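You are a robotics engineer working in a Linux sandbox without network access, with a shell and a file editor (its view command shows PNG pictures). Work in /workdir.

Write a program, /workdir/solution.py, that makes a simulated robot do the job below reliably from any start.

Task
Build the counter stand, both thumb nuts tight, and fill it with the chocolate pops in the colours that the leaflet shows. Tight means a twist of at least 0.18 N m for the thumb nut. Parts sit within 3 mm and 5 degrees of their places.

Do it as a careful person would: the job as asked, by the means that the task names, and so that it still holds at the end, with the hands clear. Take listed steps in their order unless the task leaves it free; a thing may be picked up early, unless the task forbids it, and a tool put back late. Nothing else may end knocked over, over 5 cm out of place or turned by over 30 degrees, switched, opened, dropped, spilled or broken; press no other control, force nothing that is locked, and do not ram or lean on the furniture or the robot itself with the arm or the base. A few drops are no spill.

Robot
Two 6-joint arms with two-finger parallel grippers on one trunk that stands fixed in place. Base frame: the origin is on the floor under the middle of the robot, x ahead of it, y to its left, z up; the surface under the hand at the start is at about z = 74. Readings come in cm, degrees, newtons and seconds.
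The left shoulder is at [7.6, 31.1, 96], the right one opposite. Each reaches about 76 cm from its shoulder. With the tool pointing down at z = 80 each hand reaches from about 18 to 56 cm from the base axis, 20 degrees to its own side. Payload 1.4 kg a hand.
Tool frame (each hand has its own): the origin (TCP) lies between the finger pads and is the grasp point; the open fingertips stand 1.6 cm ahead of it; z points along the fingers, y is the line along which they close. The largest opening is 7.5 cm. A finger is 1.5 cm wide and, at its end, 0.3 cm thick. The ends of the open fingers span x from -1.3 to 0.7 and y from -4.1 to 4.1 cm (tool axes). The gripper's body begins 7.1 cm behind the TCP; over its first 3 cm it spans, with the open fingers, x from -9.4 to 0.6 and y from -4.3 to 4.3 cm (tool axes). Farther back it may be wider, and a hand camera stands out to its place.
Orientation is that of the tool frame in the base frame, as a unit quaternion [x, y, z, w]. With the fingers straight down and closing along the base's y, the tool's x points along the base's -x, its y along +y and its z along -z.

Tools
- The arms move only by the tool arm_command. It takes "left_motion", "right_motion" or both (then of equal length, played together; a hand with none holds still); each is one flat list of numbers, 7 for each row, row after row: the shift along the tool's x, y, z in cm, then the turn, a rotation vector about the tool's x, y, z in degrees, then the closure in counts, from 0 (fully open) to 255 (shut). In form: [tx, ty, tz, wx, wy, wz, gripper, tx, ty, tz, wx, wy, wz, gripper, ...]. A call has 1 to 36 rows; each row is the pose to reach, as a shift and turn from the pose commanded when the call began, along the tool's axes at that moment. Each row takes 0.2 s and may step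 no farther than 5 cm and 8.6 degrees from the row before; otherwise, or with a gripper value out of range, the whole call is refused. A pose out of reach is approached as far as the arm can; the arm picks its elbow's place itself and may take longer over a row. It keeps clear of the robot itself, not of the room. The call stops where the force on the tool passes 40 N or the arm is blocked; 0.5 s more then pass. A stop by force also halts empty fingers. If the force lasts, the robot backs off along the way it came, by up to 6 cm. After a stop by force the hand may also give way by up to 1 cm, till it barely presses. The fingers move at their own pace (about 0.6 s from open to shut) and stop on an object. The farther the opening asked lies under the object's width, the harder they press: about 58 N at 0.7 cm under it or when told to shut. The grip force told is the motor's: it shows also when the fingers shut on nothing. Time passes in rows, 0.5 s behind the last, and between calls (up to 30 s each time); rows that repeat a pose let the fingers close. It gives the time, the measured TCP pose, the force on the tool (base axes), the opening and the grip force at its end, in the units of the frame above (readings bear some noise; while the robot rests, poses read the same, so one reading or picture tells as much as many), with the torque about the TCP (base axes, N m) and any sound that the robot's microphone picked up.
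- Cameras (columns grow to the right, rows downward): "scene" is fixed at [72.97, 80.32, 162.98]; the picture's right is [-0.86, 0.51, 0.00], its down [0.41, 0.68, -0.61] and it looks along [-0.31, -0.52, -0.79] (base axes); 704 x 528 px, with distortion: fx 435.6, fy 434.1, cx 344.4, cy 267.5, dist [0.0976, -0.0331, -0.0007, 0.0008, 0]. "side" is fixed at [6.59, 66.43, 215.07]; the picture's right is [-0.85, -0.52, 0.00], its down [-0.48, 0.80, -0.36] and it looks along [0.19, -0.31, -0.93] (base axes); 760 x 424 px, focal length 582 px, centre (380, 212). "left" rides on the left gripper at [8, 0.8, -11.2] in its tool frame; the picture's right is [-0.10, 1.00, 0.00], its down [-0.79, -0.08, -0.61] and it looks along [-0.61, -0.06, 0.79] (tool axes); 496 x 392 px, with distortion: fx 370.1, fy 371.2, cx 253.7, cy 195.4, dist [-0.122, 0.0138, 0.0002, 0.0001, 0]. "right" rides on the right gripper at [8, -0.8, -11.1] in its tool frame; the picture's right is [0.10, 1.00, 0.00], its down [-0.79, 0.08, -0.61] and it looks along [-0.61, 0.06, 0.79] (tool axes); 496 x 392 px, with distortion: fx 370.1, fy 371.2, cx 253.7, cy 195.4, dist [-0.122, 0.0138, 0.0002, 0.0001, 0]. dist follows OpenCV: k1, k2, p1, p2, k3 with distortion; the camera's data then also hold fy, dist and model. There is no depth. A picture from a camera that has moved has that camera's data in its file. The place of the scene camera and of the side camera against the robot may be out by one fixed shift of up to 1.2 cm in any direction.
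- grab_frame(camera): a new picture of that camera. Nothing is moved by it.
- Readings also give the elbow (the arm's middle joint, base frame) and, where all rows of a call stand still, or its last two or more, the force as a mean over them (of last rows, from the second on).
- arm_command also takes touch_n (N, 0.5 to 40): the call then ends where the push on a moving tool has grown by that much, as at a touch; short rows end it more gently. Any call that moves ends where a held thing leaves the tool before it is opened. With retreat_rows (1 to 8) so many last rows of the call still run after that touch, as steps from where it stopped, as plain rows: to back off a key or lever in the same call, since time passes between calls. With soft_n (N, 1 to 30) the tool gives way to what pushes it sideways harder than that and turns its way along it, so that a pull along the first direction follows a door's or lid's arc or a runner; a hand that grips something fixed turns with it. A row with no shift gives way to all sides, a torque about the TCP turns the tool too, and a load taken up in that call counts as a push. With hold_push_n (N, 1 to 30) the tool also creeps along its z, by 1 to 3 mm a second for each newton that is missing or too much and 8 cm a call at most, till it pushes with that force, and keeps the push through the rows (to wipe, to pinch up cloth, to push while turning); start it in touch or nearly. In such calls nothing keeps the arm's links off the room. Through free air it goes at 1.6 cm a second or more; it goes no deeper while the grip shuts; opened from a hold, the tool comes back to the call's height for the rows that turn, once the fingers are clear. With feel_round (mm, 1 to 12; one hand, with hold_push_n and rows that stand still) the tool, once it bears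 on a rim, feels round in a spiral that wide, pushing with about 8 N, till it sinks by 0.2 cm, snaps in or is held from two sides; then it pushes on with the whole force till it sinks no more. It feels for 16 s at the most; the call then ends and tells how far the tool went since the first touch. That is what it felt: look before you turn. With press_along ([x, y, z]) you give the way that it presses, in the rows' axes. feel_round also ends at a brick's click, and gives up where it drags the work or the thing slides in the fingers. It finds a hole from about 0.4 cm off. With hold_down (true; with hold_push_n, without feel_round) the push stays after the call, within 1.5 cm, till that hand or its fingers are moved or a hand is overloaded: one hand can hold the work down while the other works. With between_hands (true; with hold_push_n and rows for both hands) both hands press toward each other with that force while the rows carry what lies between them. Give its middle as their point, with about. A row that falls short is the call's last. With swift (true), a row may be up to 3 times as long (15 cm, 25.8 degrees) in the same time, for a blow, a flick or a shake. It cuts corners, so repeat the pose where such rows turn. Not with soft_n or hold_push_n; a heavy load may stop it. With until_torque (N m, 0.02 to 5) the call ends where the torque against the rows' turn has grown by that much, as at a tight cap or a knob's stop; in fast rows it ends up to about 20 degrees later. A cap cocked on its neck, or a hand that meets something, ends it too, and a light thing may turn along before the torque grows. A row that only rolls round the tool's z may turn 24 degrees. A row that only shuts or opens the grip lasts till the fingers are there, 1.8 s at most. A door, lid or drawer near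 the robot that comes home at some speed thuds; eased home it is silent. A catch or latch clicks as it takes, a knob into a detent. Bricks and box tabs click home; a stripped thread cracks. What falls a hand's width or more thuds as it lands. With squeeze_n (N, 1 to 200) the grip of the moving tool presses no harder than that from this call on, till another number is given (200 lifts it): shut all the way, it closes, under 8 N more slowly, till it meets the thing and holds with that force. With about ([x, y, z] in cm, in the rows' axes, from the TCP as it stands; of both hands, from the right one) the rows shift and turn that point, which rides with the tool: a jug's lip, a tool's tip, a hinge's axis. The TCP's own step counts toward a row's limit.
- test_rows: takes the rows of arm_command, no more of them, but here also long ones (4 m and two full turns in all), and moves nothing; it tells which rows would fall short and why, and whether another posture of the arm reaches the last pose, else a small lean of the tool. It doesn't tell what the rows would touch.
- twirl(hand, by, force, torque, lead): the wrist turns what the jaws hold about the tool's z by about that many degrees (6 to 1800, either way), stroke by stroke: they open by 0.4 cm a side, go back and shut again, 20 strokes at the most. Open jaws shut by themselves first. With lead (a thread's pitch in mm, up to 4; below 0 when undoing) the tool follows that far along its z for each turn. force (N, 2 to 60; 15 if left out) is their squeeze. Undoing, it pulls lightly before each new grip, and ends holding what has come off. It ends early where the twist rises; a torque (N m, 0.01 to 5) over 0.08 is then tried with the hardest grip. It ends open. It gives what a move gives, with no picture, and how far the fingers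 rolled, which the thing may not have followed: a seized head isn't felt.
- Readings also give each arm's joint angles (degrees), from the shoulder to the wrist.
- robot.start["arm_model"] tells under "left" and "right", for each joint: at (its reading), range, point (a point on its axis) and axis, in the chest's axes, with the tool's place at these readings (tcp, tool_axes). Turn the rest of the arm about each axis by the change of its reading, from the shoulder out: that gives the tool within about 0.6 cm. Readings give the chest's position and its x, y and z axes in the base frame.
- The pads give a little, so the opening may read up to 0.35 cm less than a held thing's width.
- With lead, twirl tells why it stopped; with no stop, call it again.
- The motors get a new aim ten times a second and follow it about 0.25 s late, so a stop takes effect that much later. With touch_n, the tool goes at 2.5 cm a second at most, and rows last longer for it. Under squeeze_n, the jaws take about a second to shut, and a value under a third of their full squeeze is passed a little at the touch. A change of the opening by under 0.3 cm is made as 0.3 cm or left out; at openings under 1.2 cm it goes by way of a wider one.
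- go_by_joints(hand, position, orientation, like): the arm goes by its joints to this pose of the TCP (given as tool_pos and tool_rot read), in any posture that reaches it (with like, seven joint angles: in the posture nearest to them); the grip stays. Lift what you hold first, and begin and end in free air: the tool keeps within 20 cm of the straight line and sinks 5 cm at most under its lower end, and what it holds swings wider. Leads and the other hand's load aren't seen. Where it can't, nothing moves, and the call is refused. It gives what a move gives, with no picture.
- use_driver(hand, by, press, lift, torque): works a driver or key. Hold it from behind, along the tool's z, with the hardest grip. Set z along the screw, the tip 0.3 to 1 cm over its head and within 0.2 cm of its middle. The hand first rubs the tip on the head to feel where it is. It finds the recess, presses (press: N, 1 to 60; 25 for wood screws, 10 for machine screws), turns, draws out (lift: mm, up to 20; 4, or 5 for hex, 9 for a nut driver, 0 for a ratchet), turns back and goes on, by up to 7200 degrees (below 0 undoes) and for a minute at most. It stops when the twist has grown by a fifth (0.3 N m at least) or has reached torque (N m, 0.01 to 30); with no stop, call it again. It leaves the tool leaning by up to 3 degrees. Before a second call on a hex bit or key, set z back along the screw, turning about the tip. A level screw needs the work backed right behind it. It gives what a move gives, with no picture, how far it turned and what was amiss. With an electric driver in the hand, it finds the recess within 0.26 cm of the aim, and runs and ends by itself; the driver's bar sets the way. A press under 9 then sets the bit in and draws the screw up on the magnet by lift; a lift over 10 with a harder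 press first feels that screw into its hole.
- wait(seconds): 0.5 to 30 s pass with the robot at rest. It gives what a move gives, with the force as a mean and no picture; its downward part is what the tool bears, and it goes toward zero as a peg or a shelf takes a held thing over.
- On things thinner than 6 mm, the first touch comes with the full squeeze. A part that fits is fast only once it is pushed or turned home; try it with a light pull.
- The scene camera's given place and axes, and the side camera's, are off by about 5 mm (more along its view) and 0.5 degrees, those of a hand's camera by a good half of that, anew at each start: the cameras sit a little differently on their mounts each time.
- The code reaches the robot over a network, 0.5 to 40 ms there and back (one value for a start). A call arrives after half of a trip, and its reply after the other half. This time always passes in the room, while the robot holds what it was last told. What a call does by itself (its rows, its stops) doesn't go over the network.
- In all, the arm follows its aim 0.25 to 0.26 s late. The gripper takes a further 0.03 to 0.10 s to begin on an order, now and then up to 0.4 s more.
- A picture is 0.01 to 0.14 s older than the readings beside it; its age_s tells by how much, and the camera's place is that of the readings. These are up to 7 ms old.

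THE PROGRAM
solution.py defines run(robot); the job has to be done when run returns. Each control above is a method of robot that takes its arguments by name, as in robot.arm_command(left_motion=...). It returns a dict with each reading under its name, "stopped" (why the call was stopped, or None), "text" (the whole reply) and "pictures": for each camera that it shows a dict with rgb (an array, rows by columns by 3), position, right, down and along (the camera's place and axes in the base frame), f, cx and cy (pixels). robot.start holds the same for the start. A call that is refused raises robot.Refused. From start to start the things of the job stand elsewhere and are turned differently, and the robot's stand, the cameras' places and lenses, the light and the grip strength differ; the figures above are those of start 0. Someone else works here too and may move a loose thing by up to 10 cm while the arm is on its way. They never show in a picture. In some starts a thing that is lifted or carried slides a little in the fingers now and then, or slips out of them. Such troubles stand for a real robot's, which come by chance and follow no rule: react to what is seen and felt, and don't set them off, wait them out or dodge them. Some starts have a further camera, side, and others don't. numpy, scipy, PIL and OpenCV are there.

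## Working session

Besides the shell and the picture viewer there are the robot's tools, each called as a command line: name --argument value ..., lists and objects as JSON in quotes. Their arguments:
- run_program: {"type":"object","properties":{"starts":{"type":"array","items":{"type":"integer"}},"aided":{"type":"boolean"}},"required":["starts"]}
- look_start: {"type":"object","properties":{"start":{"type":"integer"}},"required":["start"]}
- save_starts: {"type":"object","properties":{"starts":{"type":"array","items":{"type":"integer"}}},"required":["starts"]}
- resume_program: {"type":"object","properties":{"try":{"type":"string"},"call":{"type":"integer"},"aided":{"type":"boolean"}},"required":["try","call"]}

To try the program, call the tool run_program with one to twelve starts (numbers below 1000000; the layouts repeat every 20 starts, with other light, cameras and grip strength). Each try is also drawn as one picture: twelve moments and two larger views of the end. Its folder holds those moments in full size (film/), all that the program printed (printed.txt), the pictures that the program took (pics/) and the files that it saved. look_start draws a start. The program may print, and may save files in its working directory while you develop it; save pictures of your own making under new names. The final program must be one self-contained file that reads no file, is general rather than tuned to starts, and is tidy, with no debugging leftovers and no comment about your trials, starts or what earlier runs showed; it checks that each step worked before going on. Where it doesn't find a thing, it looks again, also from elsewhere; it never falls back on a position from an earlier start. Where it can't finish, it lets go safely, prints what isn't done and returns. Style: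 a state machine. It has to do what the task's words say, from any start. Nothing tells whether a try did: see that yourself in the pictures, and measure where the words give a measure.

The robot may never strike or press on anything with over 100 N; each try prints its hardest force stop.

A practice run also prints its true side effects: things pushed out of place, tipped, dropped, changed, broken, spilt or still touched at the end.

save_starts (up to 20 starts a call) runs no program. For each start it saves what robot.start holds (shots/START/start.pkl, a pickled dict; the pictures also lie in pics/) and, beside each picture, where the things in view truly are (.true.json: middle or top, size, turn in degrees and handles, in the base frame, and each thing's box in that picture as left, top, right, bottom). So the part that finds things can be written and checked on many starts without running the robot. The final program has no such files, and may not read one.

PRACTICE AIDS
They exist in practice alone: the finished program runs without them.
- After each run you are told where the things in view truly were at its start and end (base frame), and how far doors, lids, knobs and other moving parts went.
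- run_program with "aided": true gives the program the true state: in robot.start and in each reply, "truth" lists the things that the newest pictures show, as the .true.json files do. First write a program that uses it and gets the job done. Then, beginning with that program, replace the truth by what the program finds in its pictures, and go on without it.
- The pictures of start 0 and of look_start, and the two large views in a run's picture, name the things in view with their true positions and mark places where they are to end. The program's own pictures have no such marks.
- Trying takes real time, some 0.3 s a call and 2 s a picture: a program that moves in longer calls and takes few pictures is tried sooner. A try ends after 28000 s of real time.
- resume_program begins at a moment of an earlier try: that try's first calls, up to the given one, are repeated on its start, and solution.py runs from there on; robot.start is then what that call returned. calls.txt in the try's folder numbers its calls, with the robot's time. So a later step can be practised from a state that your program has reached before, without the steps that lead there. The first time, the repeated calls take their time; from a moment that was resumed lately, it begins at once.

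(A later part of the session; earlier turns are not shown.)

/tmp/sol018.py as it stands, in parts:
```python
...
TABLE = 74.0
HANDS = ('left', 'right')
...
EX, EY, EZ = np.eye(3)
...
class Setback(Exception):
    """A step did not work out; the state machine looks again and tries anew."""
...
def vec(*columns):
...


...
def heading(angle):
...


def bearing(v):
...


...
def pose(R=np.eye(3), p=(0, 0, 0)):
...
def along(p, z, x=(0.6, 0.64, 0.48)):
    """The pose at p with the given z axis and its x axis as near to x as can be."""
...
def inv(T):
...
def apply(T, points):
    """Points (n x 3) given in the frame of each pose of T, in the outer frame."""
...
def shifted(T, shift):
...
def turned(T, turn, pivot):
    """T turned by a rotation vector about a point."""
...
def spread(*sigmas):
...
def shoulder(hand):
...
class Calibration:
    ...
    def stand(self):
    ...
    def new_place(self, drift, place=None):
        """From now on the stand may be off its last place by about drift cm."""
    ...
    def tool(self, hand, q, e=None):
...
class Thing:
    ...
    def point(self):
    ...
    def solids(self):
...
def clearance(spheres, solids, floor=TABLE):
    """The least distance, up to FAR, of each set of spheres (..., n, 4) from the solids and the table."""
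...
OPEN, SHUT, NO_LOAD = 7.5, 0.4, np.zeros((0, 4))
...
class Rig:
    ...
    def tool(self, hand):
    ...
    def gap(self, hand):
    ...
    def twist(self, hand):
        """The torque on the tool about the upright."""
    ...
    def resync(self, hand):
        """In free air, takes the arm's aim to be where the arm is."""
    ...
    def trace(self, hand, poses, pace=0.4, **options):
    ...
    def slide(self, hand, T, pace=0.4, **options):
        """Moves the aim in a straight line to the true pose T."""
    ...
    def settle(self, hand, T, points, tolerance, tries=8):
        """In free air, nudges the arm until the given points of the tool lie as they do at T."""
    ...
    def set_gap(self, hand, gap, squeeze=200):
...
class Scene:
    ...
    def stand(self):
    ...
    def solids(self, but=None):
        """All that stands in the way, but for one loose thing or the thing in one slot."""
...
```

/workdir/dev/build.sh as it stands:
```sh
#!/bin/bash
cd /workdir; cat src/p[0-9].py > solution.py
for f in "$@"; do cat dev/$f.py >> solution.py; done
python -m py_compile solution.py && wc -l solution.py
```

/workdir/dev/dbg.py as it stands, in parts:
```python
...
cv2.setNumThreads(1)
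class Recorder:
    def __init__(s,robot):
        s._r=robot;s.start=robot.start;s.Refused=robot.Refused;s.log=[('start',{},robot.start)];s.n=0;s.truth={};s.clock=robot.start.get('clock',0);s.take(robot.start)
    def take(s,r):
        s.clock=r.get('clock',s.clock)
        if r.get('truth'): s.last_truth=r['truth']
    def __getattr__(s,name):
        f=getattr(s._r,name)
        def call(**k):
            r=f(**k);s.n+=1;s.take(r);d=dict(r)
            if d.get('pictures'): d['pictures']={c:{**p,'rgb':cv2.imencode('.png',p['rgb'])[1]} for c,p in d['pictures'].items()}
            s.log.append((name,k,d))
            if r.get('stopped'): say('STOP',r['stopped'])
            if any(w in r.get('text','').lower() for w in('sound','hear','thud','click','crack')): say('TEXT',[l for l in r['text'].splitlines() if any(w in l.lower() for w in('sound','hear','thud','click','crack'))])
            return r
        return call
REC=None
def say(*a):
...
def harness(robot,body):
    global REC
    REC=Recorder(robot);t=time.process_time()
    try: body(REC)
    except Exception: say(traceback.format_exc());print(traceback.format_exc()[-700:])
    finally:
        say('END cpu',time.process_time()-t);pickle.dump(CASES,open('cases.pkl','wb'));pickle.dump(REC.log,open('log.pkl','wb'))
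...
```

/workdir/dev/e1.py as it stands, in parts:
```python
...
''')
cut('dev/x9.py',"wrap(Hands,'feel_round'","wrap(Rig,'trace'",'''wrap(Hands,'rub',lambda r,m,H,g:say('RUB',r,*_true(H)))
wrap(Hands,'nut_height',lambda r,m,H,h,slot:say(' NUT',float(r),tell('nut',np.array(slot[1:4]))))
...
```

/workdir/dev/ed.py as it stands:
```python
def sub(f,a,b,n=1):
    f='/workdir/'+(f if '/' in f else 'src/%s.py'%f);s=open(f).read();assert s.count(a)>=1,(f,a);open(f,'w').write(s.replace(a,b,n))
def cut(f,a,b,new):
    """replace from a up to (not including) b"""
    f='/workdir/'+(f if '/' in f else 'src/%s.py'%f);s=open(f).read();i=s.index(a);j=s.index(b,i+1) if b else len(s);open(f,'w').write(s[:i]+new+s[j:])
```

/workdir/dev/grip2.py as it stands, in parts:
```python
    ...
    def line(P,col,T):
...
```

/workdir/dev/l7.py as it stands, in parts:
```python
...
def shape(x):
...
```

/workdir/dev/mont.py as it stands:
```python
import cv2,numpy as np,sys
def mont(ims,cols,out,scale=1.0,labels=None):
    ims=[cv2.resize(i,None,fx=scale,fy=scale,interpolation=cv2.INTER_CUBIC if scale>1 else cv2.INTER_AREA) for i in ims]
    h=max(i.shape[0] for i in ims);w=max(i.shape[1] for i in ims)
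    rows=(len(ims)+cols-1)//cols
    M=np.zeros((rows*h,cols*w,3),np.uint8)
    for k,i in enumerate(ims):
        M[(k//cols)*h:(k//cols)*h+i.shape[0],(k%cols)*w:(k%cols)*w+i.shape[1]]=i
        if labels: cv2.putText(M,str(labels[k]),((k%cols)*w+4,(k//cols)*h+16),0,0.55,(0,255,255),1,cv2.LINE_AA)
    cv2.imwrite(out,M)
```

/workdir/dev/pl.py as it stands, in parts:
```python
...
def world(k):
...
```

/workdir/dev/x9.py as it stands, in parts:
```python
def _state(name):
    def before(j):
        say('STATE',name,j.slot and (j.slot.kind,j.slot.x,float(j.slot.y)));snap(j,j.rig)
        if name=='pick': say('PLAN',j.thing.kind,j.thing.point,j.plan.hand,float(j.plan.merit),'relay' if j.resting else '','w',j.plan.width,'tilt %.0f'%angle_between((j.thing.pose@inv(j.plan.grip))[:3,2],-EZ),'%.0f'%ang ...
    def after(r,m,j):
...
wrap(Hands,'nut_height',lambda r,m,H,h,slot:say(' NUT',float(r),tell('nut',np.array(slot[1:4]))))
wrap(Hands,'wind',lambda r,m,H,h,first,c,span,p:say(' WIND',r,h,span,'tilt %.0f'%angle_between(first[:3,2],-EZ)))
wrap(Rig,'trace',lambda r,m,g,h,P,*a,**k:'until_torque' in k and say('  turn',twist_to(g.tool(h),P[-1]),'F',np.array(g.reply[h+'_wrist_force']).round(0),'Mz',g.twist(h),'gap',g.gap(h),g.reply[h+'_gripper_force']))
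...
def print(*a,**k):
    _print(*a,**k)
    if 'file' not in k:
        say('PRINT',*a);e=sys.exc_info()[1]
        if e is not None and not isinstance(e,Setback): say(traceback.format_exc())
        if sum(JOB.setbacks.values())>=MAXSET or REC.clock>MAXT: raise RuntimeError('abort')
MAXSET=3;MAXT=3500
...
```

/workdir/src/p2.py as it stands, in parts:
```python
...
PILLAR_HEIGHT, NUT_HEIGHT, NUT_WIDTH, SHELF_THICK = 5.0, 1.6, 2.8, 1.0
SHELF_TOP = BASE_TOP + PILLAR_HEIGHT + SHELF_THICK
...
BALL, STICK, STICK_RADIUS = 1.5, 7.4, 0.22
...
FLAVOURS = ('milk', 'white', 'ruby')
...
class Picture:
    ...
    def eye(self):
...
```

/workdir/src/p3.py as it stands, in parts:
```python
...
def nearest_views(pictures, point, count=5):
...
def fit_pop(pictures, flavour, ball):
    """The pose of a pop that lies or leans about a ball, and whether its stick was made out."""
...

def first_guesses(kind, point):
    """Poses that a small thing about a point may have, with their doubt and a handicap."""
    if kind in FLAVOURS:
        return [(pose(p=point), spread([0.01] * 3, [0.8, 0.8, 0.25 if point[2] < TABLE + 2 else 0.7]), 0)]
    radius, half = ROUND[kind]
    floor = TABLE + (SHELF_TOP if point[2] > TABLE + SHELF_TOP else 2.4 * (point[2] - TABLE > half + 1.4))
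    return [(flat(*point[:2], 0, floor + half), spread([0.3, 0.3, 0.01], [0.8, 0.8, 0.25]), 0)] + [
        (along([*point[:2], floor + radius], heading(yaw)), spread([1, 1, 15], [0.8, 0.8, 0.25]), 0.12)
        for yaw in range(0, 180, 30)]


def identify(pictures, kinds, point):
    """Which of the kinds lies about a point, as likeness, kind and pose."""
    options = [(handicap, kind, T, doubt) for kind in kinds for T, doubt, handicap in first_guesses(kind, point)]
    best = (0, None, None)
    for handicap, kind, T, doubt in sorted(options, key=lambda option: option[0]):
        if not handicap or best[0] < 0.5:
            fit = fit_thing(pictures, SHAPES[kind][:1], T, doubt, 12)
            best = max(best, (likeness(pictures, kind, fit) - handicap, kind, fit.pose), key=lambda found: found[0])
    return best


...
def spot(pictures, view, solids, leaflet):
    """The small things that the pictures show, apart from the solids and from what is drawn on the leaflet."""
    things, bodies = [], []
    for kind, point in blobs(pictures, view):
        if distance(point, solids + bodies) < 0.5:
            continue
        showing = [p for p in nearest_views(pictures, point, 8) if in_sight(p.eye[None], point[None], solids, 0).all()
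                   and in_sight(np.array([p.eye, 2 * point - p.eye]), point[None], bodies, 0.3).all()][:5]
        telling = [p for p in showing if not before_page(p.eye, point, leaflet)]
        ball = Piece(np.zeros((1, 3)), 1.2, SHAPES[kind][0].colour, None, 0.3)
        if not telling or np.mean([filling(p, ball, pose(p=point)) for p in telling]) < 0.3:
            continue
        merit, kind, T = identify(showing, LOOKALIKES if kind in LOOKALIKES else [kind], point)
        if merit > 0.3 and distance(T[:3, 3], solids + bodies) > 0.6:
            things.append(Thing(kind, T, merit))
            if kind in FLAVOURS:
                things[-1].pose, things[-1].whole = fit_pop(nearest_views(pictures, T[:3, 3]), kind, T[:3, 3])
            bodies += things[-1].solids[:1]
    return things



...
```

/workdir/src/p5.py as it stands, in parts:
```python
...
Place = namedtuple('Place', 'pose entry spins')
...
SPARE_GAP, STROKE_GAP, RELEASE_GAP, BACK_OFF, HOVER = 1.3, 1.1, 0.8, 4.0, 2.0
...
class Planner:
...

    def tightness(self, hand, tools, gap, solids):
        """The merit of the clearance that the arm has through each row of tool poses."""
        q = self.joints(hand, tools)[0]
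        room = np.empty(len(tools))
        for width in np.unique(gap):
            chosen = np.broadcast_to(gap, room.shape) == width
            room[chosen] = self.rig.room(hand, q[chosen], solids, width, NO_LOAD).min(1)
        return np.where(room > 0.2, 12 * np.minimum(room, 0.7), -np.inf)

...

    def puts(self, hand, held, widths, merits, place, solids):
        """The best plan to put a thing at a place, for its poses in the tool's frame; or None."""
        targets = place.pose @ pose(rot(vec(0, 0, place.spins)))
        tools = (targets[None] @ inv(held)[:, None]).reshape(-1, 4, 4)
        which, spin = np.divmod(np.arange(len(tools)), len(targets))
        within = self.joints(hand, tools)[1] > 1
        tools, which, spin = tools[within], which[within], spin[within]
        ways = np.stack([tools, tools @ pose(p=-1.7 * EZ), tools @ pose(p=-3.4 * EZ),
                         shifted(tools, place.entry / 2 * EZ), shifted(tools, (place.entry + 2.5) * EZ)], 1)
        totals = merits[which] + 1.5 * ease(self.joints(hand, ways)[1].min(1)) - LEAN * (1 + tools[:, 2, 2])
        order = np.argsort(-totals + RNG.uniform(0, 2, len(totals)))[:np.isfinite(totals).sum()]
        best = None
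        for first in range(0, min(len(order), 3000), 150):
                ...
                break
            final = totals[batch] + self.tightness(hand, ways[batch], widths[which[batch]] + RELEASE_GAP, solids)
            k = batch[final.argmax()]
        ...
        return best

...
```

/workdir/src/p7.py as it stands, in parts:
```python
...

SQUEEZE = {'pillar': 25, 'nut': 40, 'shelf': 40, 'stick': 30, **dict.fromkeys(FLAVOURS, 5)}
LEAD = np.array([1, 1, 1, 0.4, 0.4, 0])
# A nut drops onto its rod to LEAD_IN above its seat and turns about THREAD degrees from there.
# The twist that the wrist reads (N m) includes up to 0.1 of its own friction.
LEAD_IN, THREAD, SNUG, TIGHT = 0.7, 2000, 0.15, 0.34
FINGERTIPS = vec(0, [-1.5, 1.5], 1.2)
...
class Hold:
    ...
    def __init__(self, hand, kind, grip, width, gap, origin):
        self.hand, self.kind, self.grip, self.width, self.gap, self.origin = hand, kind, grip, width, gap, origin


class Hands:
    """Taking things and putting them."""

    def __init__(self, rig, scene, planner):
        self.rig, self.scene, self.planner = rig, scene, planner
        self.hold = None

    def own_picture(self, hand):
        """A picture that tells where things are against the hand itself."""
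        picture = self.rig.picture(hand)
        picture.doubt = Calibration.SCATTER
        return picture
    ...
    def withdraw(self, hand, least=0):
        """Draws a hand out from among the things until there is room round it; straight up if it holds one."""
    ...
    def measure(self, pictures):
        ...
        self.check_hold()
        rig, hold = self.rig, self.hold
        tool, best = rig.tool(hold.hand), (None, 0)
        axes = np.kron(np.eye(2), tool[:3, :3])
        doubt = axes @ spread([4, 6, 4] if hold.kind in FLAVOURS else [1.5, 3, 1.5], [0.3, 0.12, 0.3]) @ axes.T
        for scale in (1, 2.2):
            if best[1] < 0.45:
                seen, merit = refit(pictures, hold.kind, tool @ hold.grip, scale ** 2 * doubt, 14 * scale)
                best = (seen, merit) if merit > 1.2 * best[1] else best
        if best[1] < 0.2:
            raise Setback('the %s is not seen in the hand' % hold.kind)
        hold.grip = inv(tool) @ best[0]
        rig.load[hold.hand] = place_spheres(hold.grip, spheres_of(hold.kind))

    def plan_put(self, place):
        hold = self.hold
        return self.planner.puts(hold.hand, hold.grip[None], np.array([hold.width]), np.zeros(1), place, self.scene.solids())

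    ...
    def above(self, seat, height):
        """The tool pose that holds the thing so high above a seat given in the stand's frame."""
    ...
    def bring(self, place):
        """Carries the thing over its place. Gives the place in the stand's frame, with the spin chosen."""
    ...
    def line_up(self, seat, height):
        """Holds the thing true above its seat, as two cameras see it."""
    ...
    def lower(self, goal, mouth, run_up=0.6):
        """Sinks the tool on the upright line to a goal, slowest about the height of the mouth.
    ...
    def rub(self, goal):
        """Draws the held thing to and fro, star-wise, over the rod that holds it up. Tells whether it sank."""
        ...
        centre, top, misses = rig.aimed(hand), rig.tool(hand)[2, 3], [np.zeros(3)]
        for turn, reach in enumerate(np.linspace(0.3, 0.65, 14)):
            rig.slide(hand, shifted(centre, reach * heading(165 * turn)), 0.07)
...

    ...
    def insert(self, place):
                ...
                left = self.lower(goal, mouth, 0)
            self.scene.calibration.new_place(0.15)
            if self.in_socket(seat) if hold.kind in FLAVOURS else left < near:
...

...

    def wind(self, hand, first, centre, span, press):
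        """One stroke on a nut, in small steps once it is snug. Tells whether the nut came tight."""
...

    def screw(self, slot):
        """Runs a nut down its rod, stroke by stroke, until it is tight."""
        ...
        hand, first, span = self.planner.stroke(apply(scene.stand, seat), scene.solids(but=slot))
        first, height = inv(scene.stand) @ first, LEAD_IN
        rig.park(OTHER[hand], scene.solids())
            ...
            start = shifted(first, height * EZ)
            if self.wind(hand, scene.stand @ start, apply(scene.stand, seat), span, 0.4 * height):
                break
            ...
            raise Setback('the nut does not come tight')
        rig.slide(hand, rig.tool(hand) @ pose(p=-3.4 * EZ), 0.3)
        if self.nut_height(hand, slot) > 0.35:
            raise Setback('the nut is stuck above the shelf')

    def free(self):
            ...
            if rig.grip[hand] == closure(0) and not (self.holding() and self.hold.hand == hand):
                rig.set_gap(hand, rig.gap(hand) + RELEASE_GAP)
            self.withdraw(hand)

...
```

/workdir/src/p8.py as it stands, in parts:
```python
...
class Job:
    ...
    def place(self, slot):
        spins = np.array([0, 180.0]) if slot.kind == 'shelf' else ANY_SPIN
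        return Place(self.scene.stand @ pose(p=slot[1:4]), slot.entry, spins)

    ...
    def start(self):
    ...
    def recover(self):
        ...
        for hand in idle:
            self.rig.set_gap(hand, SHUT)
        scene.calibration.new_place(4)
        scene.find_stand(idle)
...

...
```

```bash
cd /workdir/dev; cat > /tmp/e.py <<'EOF'
from ed import *
# tightening
cut('p7','    def wind(self, hand','    def screw(self, slot)','''    def wind(self, hand, first, centre, span, press, idling):
        """One stroke on a nut, in small steps once it is snug. Tells whether the nut came tight.

        Idling lists the twists read while the nut ran free, which are the arm's own friction.
        """
        rig, angle, twists, wary, tight = self.rig, 0, [0], 0, False
        rig.settle(hand, first, FINGERTIPS, 0.15, 2)
        if abs(rig.set_gap(hand, 0, SQUEEZE['nut']) - NUT_WIDTH) > 0.3:
            raise Setback('the fingers did not close on the nut')
        while angle < span - 1 and not tight:
            arc = np.linspace(angle, min(angle + (2.5 if wary else 75), span), 15)[1:]
            poses = shifted(turned(first, vec(0, 0, -arc), centre), -press * EZ)
            whole = rig.trace(hand, poses, 0.8, until_torque=1.0 if wary else 0.15)
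            reached = (bearing(first[:3, 1]) - bearing(rig.tool(hand)[:3, 1]) + 30) % 360 - 30
            angle = arc[-1] if whole else max(reached, angle + 0.5)
            if whole and not wary:
                idling.append(rig.twist(hand))
            twists.append(rig.twist(hand) - np.median(idling))
            wary = 5 if twists[-1] > SNUG or not whole else max(wary - 1, 0)
            tight = min(twists[-2:]) > TIGHT or min(twists[-6:]) > 0.7 * TIGHT
            if rig.gap(hand) < NUT_WIDTH - 0.35:
                raise Setback('the fingers slid off the nut')
        rig.slide(hand, shifted(rig.tool(hand), 0.3 * EZ))
        rig.set_gap(hand, NUT_WIDTH + STROKE_GAP)
        return tight

''')
sub('p7',"first, height = inv(scene.stand) @ first, LEAD_IN","first, height, idling = inv(scene.stand) @ first, LEAD_IN, [0.04]")
sub('p7',"span, 0.4 * height):","span, 0.4 * height, idling):")
sub('p7','''# The twist that the wrist reads (N m) includes up to 0.1 of its own friction.
LEAD_IN, THREAD, SNUG, TIGHT = 0.7, 2000, 0.15, 0.34''','''# Twists are in N m; TIGHT leaves a margin over the 0.18 asked for, yet does not swing the stand.
LEAD_IN, THREAD, SNUG, TIGHT = 0.7, 2000, 0.11, 0.3''')
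sub('p7','''        rig.slide(hand, rig.tool(hand) @ pose(p=-3.4 * EZ), 0.3)
        if self.nut_height''','''        rig.slide(hand, rig.tool(hand) @ pose(p=-3.4 * EZ), 0.3)
        scene.calibration.new_place(0.5)
        if self.nut_height''')
# squared grips
sub('p7','''        self.hand, self.kind, self.grip, self.width, self.gap, self.origin = hand, kind, grip, width, gap, origin
''','''        self.hand, self.kind, self.grip, self.width, self.gap, self.origin = hand, kind, grip, width, gap, origin

    @property
    def by_ball(self):
        return self.kind in FLAVOURS and self.width > BALL

    def square(self):
        """Makes the grip such as the flat pads force it to be, and gives the doubt that is left about it."""
        if self.kind != 'shelf':
            axis = self.grip[:3, 2] * ([1, 1, 1] if self.by_ball else [1, 0, 1])
            self.grip = along(self.grip[:3, 3] * [1, 0, 1], axis, self.grip[:3, 0])
        turn = [4, 6, 4] if self.by_ball else [1.5, 3, 1.5] if self.kind == 'shelf' else [0.6, 3, 0.6]
        return spread(turn, [0.3, 0.1, 0.3])
''')
sub('p7','''        tool, best = rig.tool(hold.hand), (None, 0)
        axes = np.kron(np.eye(2), tool[:3, :3])
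        doubt = axes @ spread([4, 6, 4] if hold.kind in FLAVOURS else [1.5, 3, 1.5], [0.3, 0.12, 0.3]) @ axes.T
''','''        tool, best = rig.tool(hold.hand), (None, 0)
        axes = np.kron(np.eye(2), tool[:3, :3])
        doubt = axes @ hold.square() @ axes.T
''')
# pillar binding, nut lead-in
cut('p7','        rig, hold = self.rig, self.hold\n        seat = shifted(self.bring','            self.scene.calibration.new_place(0.15)','''        rig, hold = self.rig, self.hold
        seat, mouth = self.bring(place), place.entry
        near = {'nut': 0.22, 'pillar': mouth - 1.5}.get(hold.kind, 0.35)
        for attempt in range(5):
            self.line_up(seat, mouth + HOVER)
            goal = shifted(self.above(seat, 0), 0.15 * heading(120 * attempt) * (attempt > 1))
            rig.resync(hold.hand)
            left = self.lower(goal, mouth)
            while left > near and hold.kind not in FLAVOURS and self.rub(goal):
                left = self.lower(goal, mouth, 0)
            if hold.kind == 'pillar' and 0.35 < left < near:
                rig.set_gap(hold.hand, 0, SQUEEZE['slack'])
                self.lower(goal, mouth, 0)
''')
sub('p7',"'stick': 30,","'stick': 30, 'slack': 3,")
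sub('p7',"np.linspace(0.3, 0.65, 14)","np.linspace(0.4, 0.9, 10)")
sub('p8','''        return Place(self.scene.stand @ pose(p=slot[1:4]), slot.entry, spins)''','''        short = LEAD_IN * (slot.kind == 'nut')
        return Place(self.scene.stand @ pose(p=slot[1:4] + short * EZ), slot.entry - short, spins)''')
sub('p7','''        return self.planner.puts(hold.hand, hold.grip[None], np.array([hold.width]), np.zeros(1), place, self.scene.solids())''','''        return self.planner.puts(hold.hand, hold.grip[None], np.array([hold.width]), np.zeros(1), place, self.scene.solids(), 0)''')
sub('p5',"def tightness(self, hand, tools, gap, solids):","def tightness(self, hand, tools, gap, solids, least=0.2):")
sub('p5',"np.where(room > 0.2, 12","np.where(room > least, 12")
sub('p5',"merits, place, solids):\n        \"\"\"The best plan to put","merits, place, solids, least=0.2):\n        \"\"\"The best plan to put")
sub('p5',"+ RELEASE_GAP, solids)","+ RELEASE_GAP, solids, least)")
# floor under things
sub('p3','''def first_guesses(kind, point):''','''def floor_under(point, solids):
    """The height of whatever lies under a point."""
    heights = np.arange(TABLE, point[2], 0.1)
    return heights[clearance(vec(*point[:2], heights, 0)[:, None], solids, 0) < 0].max(initial=TABLE)


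def first_guesses(kind, point, floor):''')
sub('p3','''    floor = TABLE + (SHELF_TOP if point[2] > TABLE + SHELF_TOP else 2.4 * (point[2] - TABLE > half + 1.4))
''','')
sub('p3',"def identify(pictures, kinds, point):","def identify(pictures, kinds, point, floor):")
sub('p3',"in first_guesses(kind, point)]","in first_guesses(kind, point, floor)]")
sub('p3',"else [kind], point)","else [kind], point, floor_under(point, solids))")
sub('p3',"fit_pop(nearest_views(pictures, T[:3, 3]), kind","fit_pop(nearest_views(pictures, T[:3, 3]) or showing, kind")
# drawing back
sub('p7','''                rig.set_gap(hand, rig.gap(hand) + RELEASE_GAP)
            self.withdraw(hand)''','''                rig.set_gap(hand, rig.gap(hand) + RELEASE_GAP)
            self.withdraw(hand, 4 * (rig.tool(hand)[2, 3] < TABLE + SHELF_TOP + STICK + 3))''')
sub('p8','''            self.rig.set_gap(hand, SHUT)
        scene.calibration.new_place(4)''','''            if self.rig.set_gap(hand, SHUT, SQUEEZE['slack']) > SHUT + 0.4:
                self.rig.set_gap(hand, self.rig.gap(hand) + RELEASE_GAP)
                raise Setback('something is between the fingers')
        scene.calibration.new_place(4)''')
# harness
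sub('dev/dbg.py',"    except Exception: say(","    except Abort: say('ABORT')\n    except Exception: say(")
sub('dev/dbg.py',"class Recorder:","class Abort(BaseException): pass\nMAXCALLS=2200\nclass Recorder:")
sub('dev/dbg.py',"            r=f(**k);s.n+=1","            if s.n>MAXCALLS or s.n>getattr(s,'mark',0)+330: raise Abort\n            r=f(**k);s.n+=1")
sub('dev/x9.py',"raise RuntimeError('abort')","raise Abort")
sub('dev/x9.py',"    def before(j):\n","    def before(j):\n        REC.mark=REC.n\n")
sub('dev/x9.py',"lambda r,m,H,h,first,c,span,p:","lambda r,m,H,h,first,c,span,p,i:")
EOF
PYTHONPATH=. python /tmp/e.py && ./build.sh dbg x9; cat lib.py | head -20; cat truth.py | head -30; grep -n "def insert" -A24 ../src/p7.py
```

```text
2453 solution.py
import glob,os,sys,pickle
os.environ['OMP_NUM_THREADS']=os.environ['OPENBLAS_NUM_THREADS']='1'
for _f in sorted(glob.glob('/workdir/src/p[0-9].py')): exec(compile(open(_f).read(),_f,'exec'))
from mont import mont
import truth
np.set_printoptions(precision=2,suppress=True,linewidth=200)
cv2.setNumThreads(1)
def bgr(p,Z=1,g=.8):
    im=cv2.cvtColor(np.clip((p.rgb/255.)**g*255,0,255).astype(np.uint8),cv2.COLOR_RGB2BGR)
    return cv2.resize(im,None,fx=Z,fy=Z,interpolation=cv2.INTER_CUBIC)
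def dots(im,uv,col,Z=1,r=1):
    for u in np.reshape(uv,(-1,2)): cv2.circle(im,tuple(int(v) for v in ((u+.5)*Z-.5)*16),r*12,col,-1,cv2.LINE_AA,4)
def draw(im,p,shape,T,Z=1,col=(0,0,255)):
    for piece in shape:
        P,N=outline(piece,T,p.eye);s=p.sees(P);dots(im,p.project(P[s]),col,Z);dots(im,p.project(P[~s]),(255,0,255),Z)
def rd(r,h): return pose(Rotation.from_quat(r[h+'_tool_rot']).as_matrix(),r[h+'_tool_pos'])
import json,glob,pickle,numpy as np
def things(s):
    T=[]
    for f in sorted(glob.glob(f'/workdir/shots/{s}/pics/*.true.json')):
        for t in json.load(open(f))['things']:
            if not any(t['name']==u['name'] and t['centre']==u['centre'] for u in T): T.append(t)
    return T
def start(s): return pickle.load(open(f'/workdir/shots/{s}/start.pkl','rb'))
246:    def insert(self, place):
247-        """Brings the held thing onto its rod or into its socket. Gives its seat in the stand's frame."""
248-        rig, hold = self.rig, self.hold
249-        seat, mouth = self.bring(place), place.entry
250-        near = {'nut': 0.22, 'pillar': mouth - 1.5}.get(hold.kind, 0.35)
251-        for attempt in range(5):
252-            self.line_up(seat, mouth + HOVER)
253-            goal = shifted(self.above(seat, 0), 0.15 * heading(120 * attempt) * (attempt > 1))
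254-            rig.resync(hold.hand)
255-            left = self.lower(goal, mouth)
256-            while left > near and hold.kind not in FLAVOURS and self.rub(goal):
257-                left = self.lower(goal, mouth, 0)
258-            if hold.kind == 'pillar' and 0.35 < left < near:
259-                rig.set_gap(hold.hand, 0, SQUEEZE['slack'])
260-                self.lower(goal, mouth, 0)
261-            self.scene.calibration.new_place(0.15)
262-            if self.in_socket(seat) if hold.kind in FLAVOURS else left < near:
263-                return seat
264-            rig.slide(hold.hand, shifted(goal, (mouth + HOVER + 0.4) * EZ), 0.2)
265-        raise Setback('the %s did not go in' % hold.kind)
266-
267-    def set_down(self, place):
268-        """Sets the held thing down on the table."""
269-        rig, scene, hold = self.rig, self.scene, self.hold
270-        plan = self.plan_put(place)
```

```bash
cd /workdir/dev; cat > top.py <<'EOF'
from pl import *
def top(k,Z=6):
    S,things=world(k);im=np.full((62*Z,130*Z,3),(150,190,150),np.uint8);c=S[:2,3]
    U=lambda P:np.int32(np.stack([(c[1]+65-P[...,1])*Z,(c[0]+34-P[...,0])*Z],-1))
    for h in HANDS:
        for r,col in((66,(0,120,0)),(70,(0,200,255)),(74,(0,0,255))): cv2.polylines(im,[U(shoulder(h)+r*heading(np.arange(-90,90,2)))],False,col,1)
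    cv2.fillConvexPoly(im,U(apply(S,[[7,15,0],[7,-15,0],[-7,-15,0],[-7,15,0]])),(110,160,210))
    for t in sorted(things,key=lambda t:t.kind in FLAVOURS):
        T=t.pose
        if t.kind in('block','shelf','leaflet'):
            a,b={'block':(4.8,12.5),'shelf':(2,14.8),'leaflet':(.3,21)}[t.kind];cv2.fillConvexPoly(im,U(apply(T,[[a,b,0],[a,-b,0],[-a,-b,0],[-a,b,0]])),(110,160,210) if t.kind=='shelf' else (235,235,235))
        else:
            col={'milk':(30,60,110),'white':(200,240,250),'ruby':(140,90,220),'nut':(0,190,220),'pillar':(20,30,60)}[t.kind]
            if t.kind in FLAVOURS: cv2.line(im,U(t.point).tolist(),U(apply(T,-STICK*EZ)).tolist(),(255,255,255),2)
            cv2.circle(im,U(t.point).tolist(),int(1.45*Z),col,-1)
            if t.point[2]>TABLE+2.7 or t.kind in FLAVOURS and T[2,2]>.3: cv2.circle(im,U(t.point).tolist(),int(2*Z),(255,0,0),1)
    return im
if __name__=='__main__':
    K=list(map(int,sys.argv[1:]));mont([top(k) for k in K],2,'/workdir/v/a.png',1,[str(k) for k in K])
EOF
python top.py 0 6 8 9 11 14 16 17
```

```text
(no output)
```

View /workdir/v/a.png

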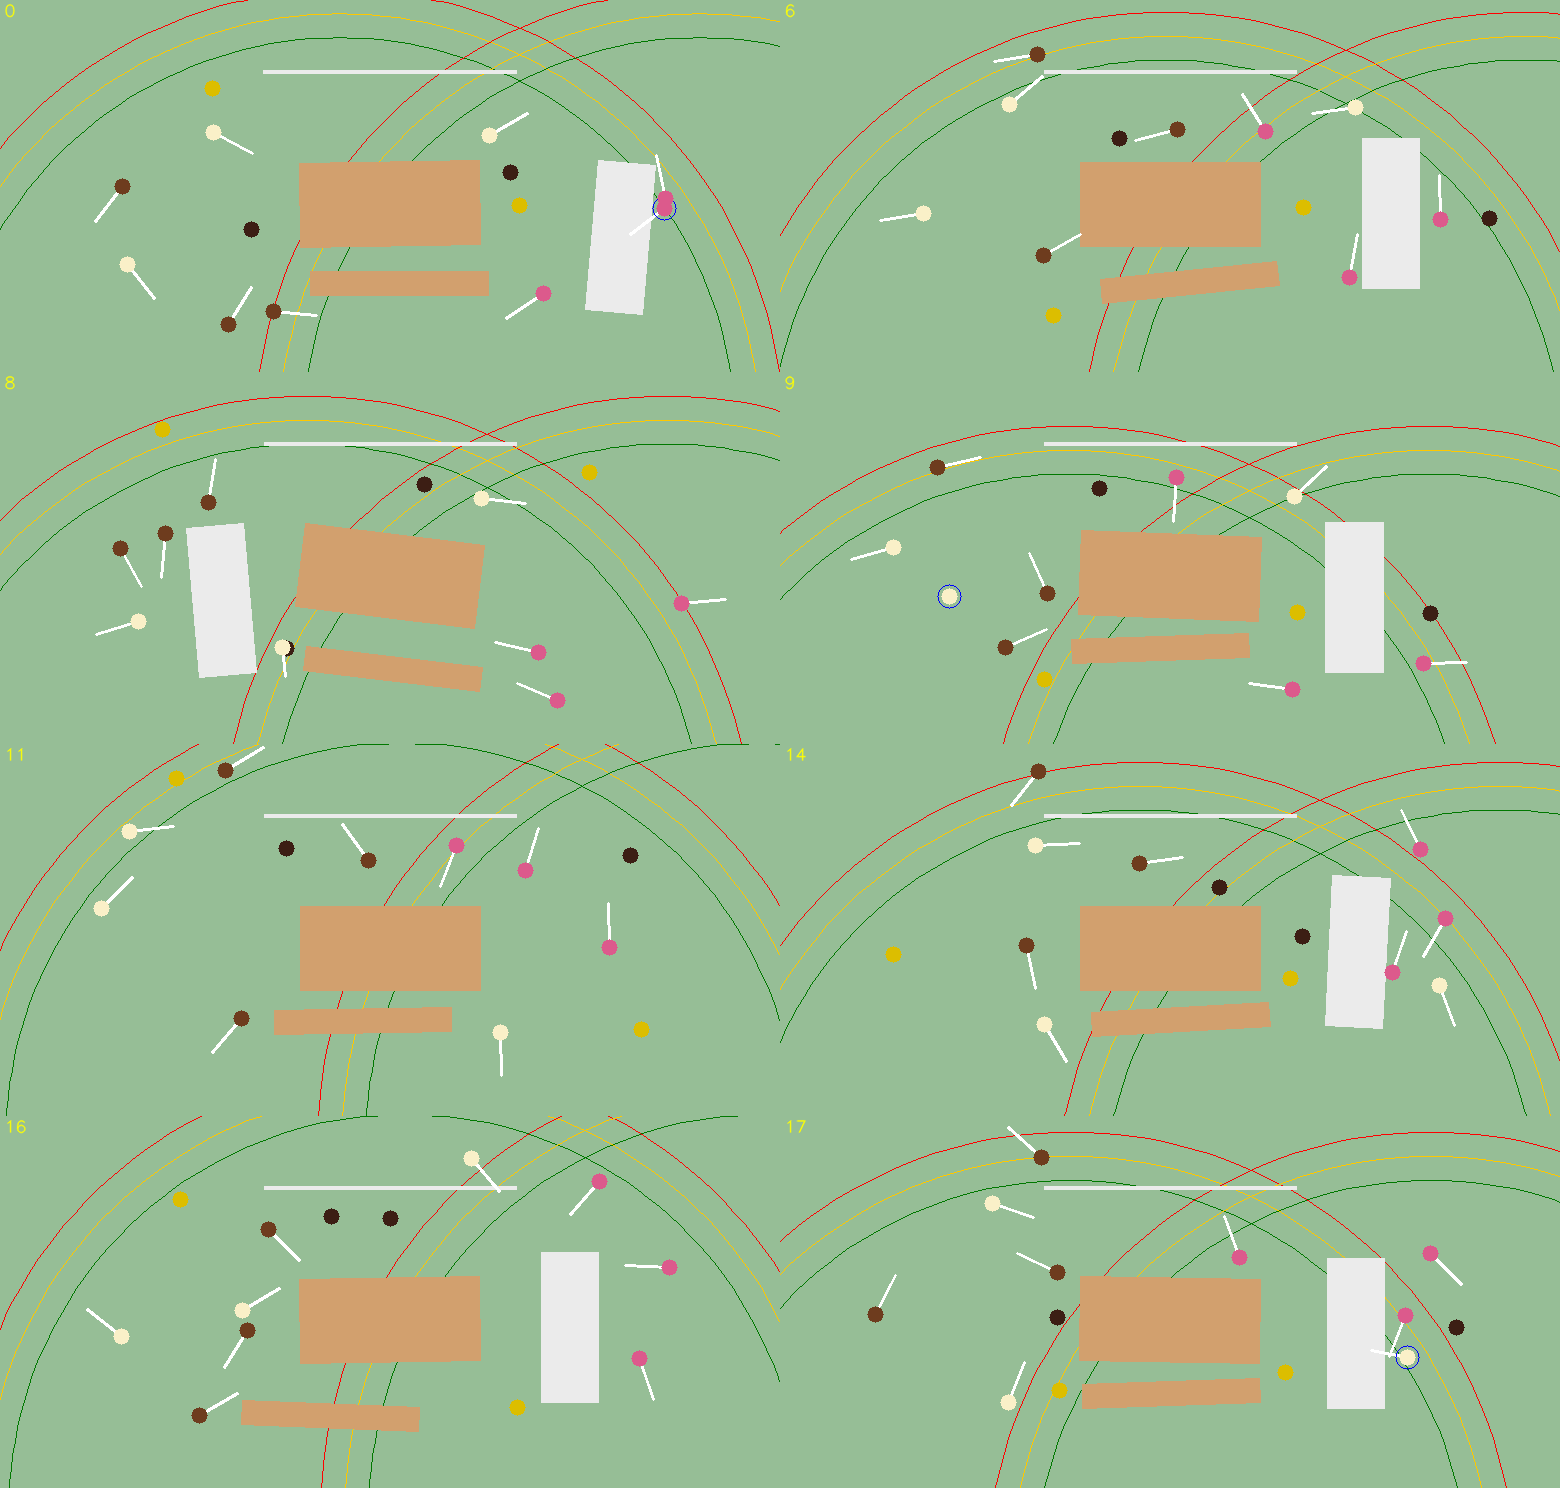

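```bash
cd /workdir/dev; ls ../shots/14/pics; cat > /tmp/a.py <<'EOF'
from lib import *
ims=[];K=[6,14,16,17,9,11]
for k in K:
    st=truth.start(k);P=st['pictures'];c='side' if 'side' in P else 'scene'
    im=cv2.cvtColor(P[c]['rgb'],cv2.COLOR_RGB2BGR);h,w=im.shape[:2];o=np.zeros((528,760,3),np.uint8);o[:min(h,528),:min(w,760)]=im[:528,:760];ims.append(o)
mont(ims,2,'/workdir/v/a.png',1,[str(k) for k in K])
EOF
PYTHONPATH=. python /tmp/a.py
```

```text
000_left.json
000_left.png
000_left.true.json
000_right.json
000_right.png
000_right.true.json
000_scene.json
000_scene.png
000_scene.true.json
000_side.json
000_side.png
000_side.true.jsonTraceback (most recent call last):
  File "/tmp/a.py", line 1, in <module>
    from lib import *
  File "/workdir/dev/lib.py", line 3, in <module>
    for _f in sorted(glob.glob('/workdir/src/p[0-9].py')): exec(compile(open(_f).read(),_f,'exec'))
                                                           ~~~~^^^^^^^^^^^^^^^^^^^^^^^^^^^^^^^^^^^^
  File "/workdir/src/p1.py", line 9, in <module>
    import cv2
ModuleNotFoundError: No module named 'cv2'
```

View /workdir/v/a.png

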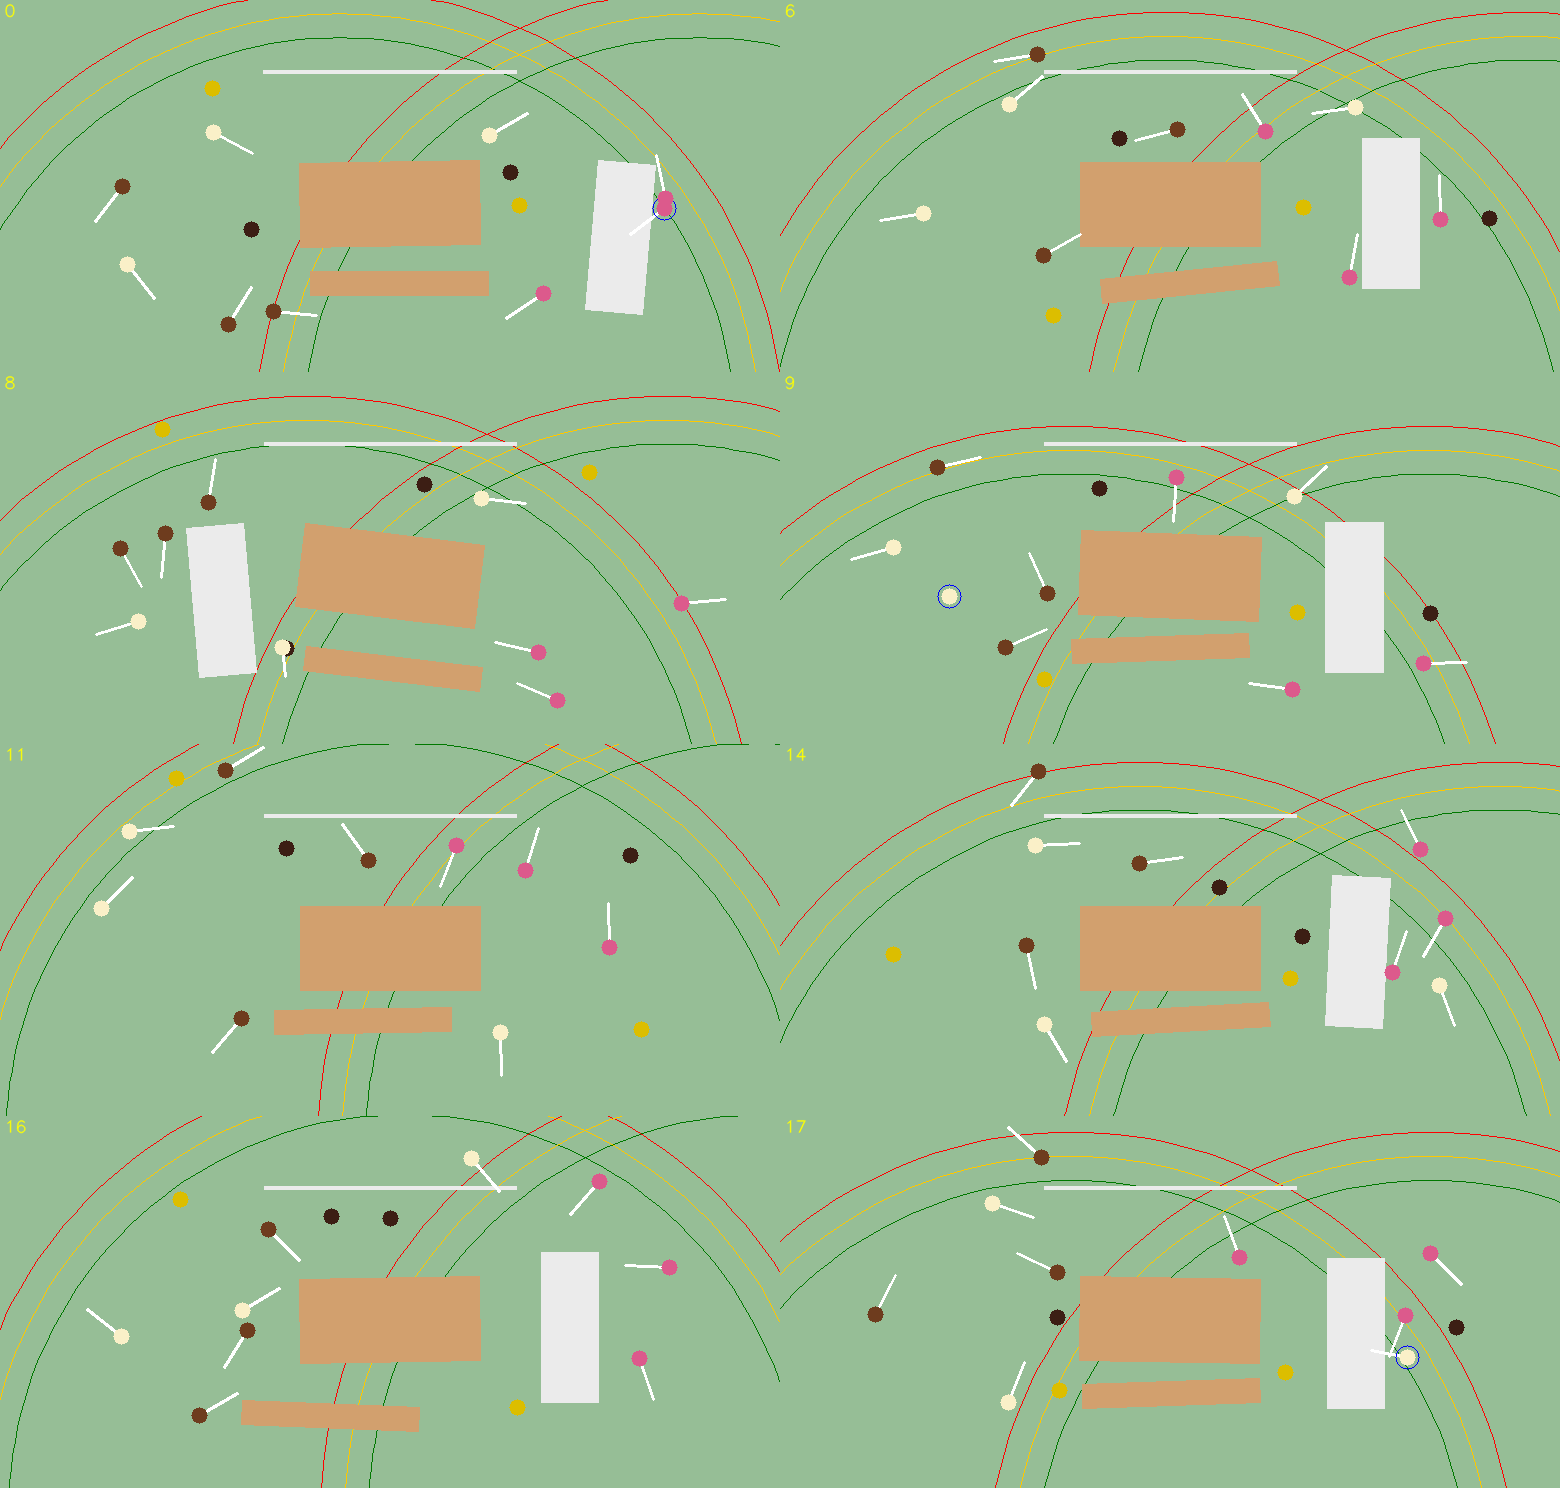

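```bash
cd /workdir/dev; echo $PYTHONPATH; cp /tmp/a.py tmp.py; sed -i "s/'\/workdir\/v\/a.png',1,/'\/workdir\/v\/a.png',.9,/" tmp.py; python tmp.py && echo ok
```

```text
ok
```

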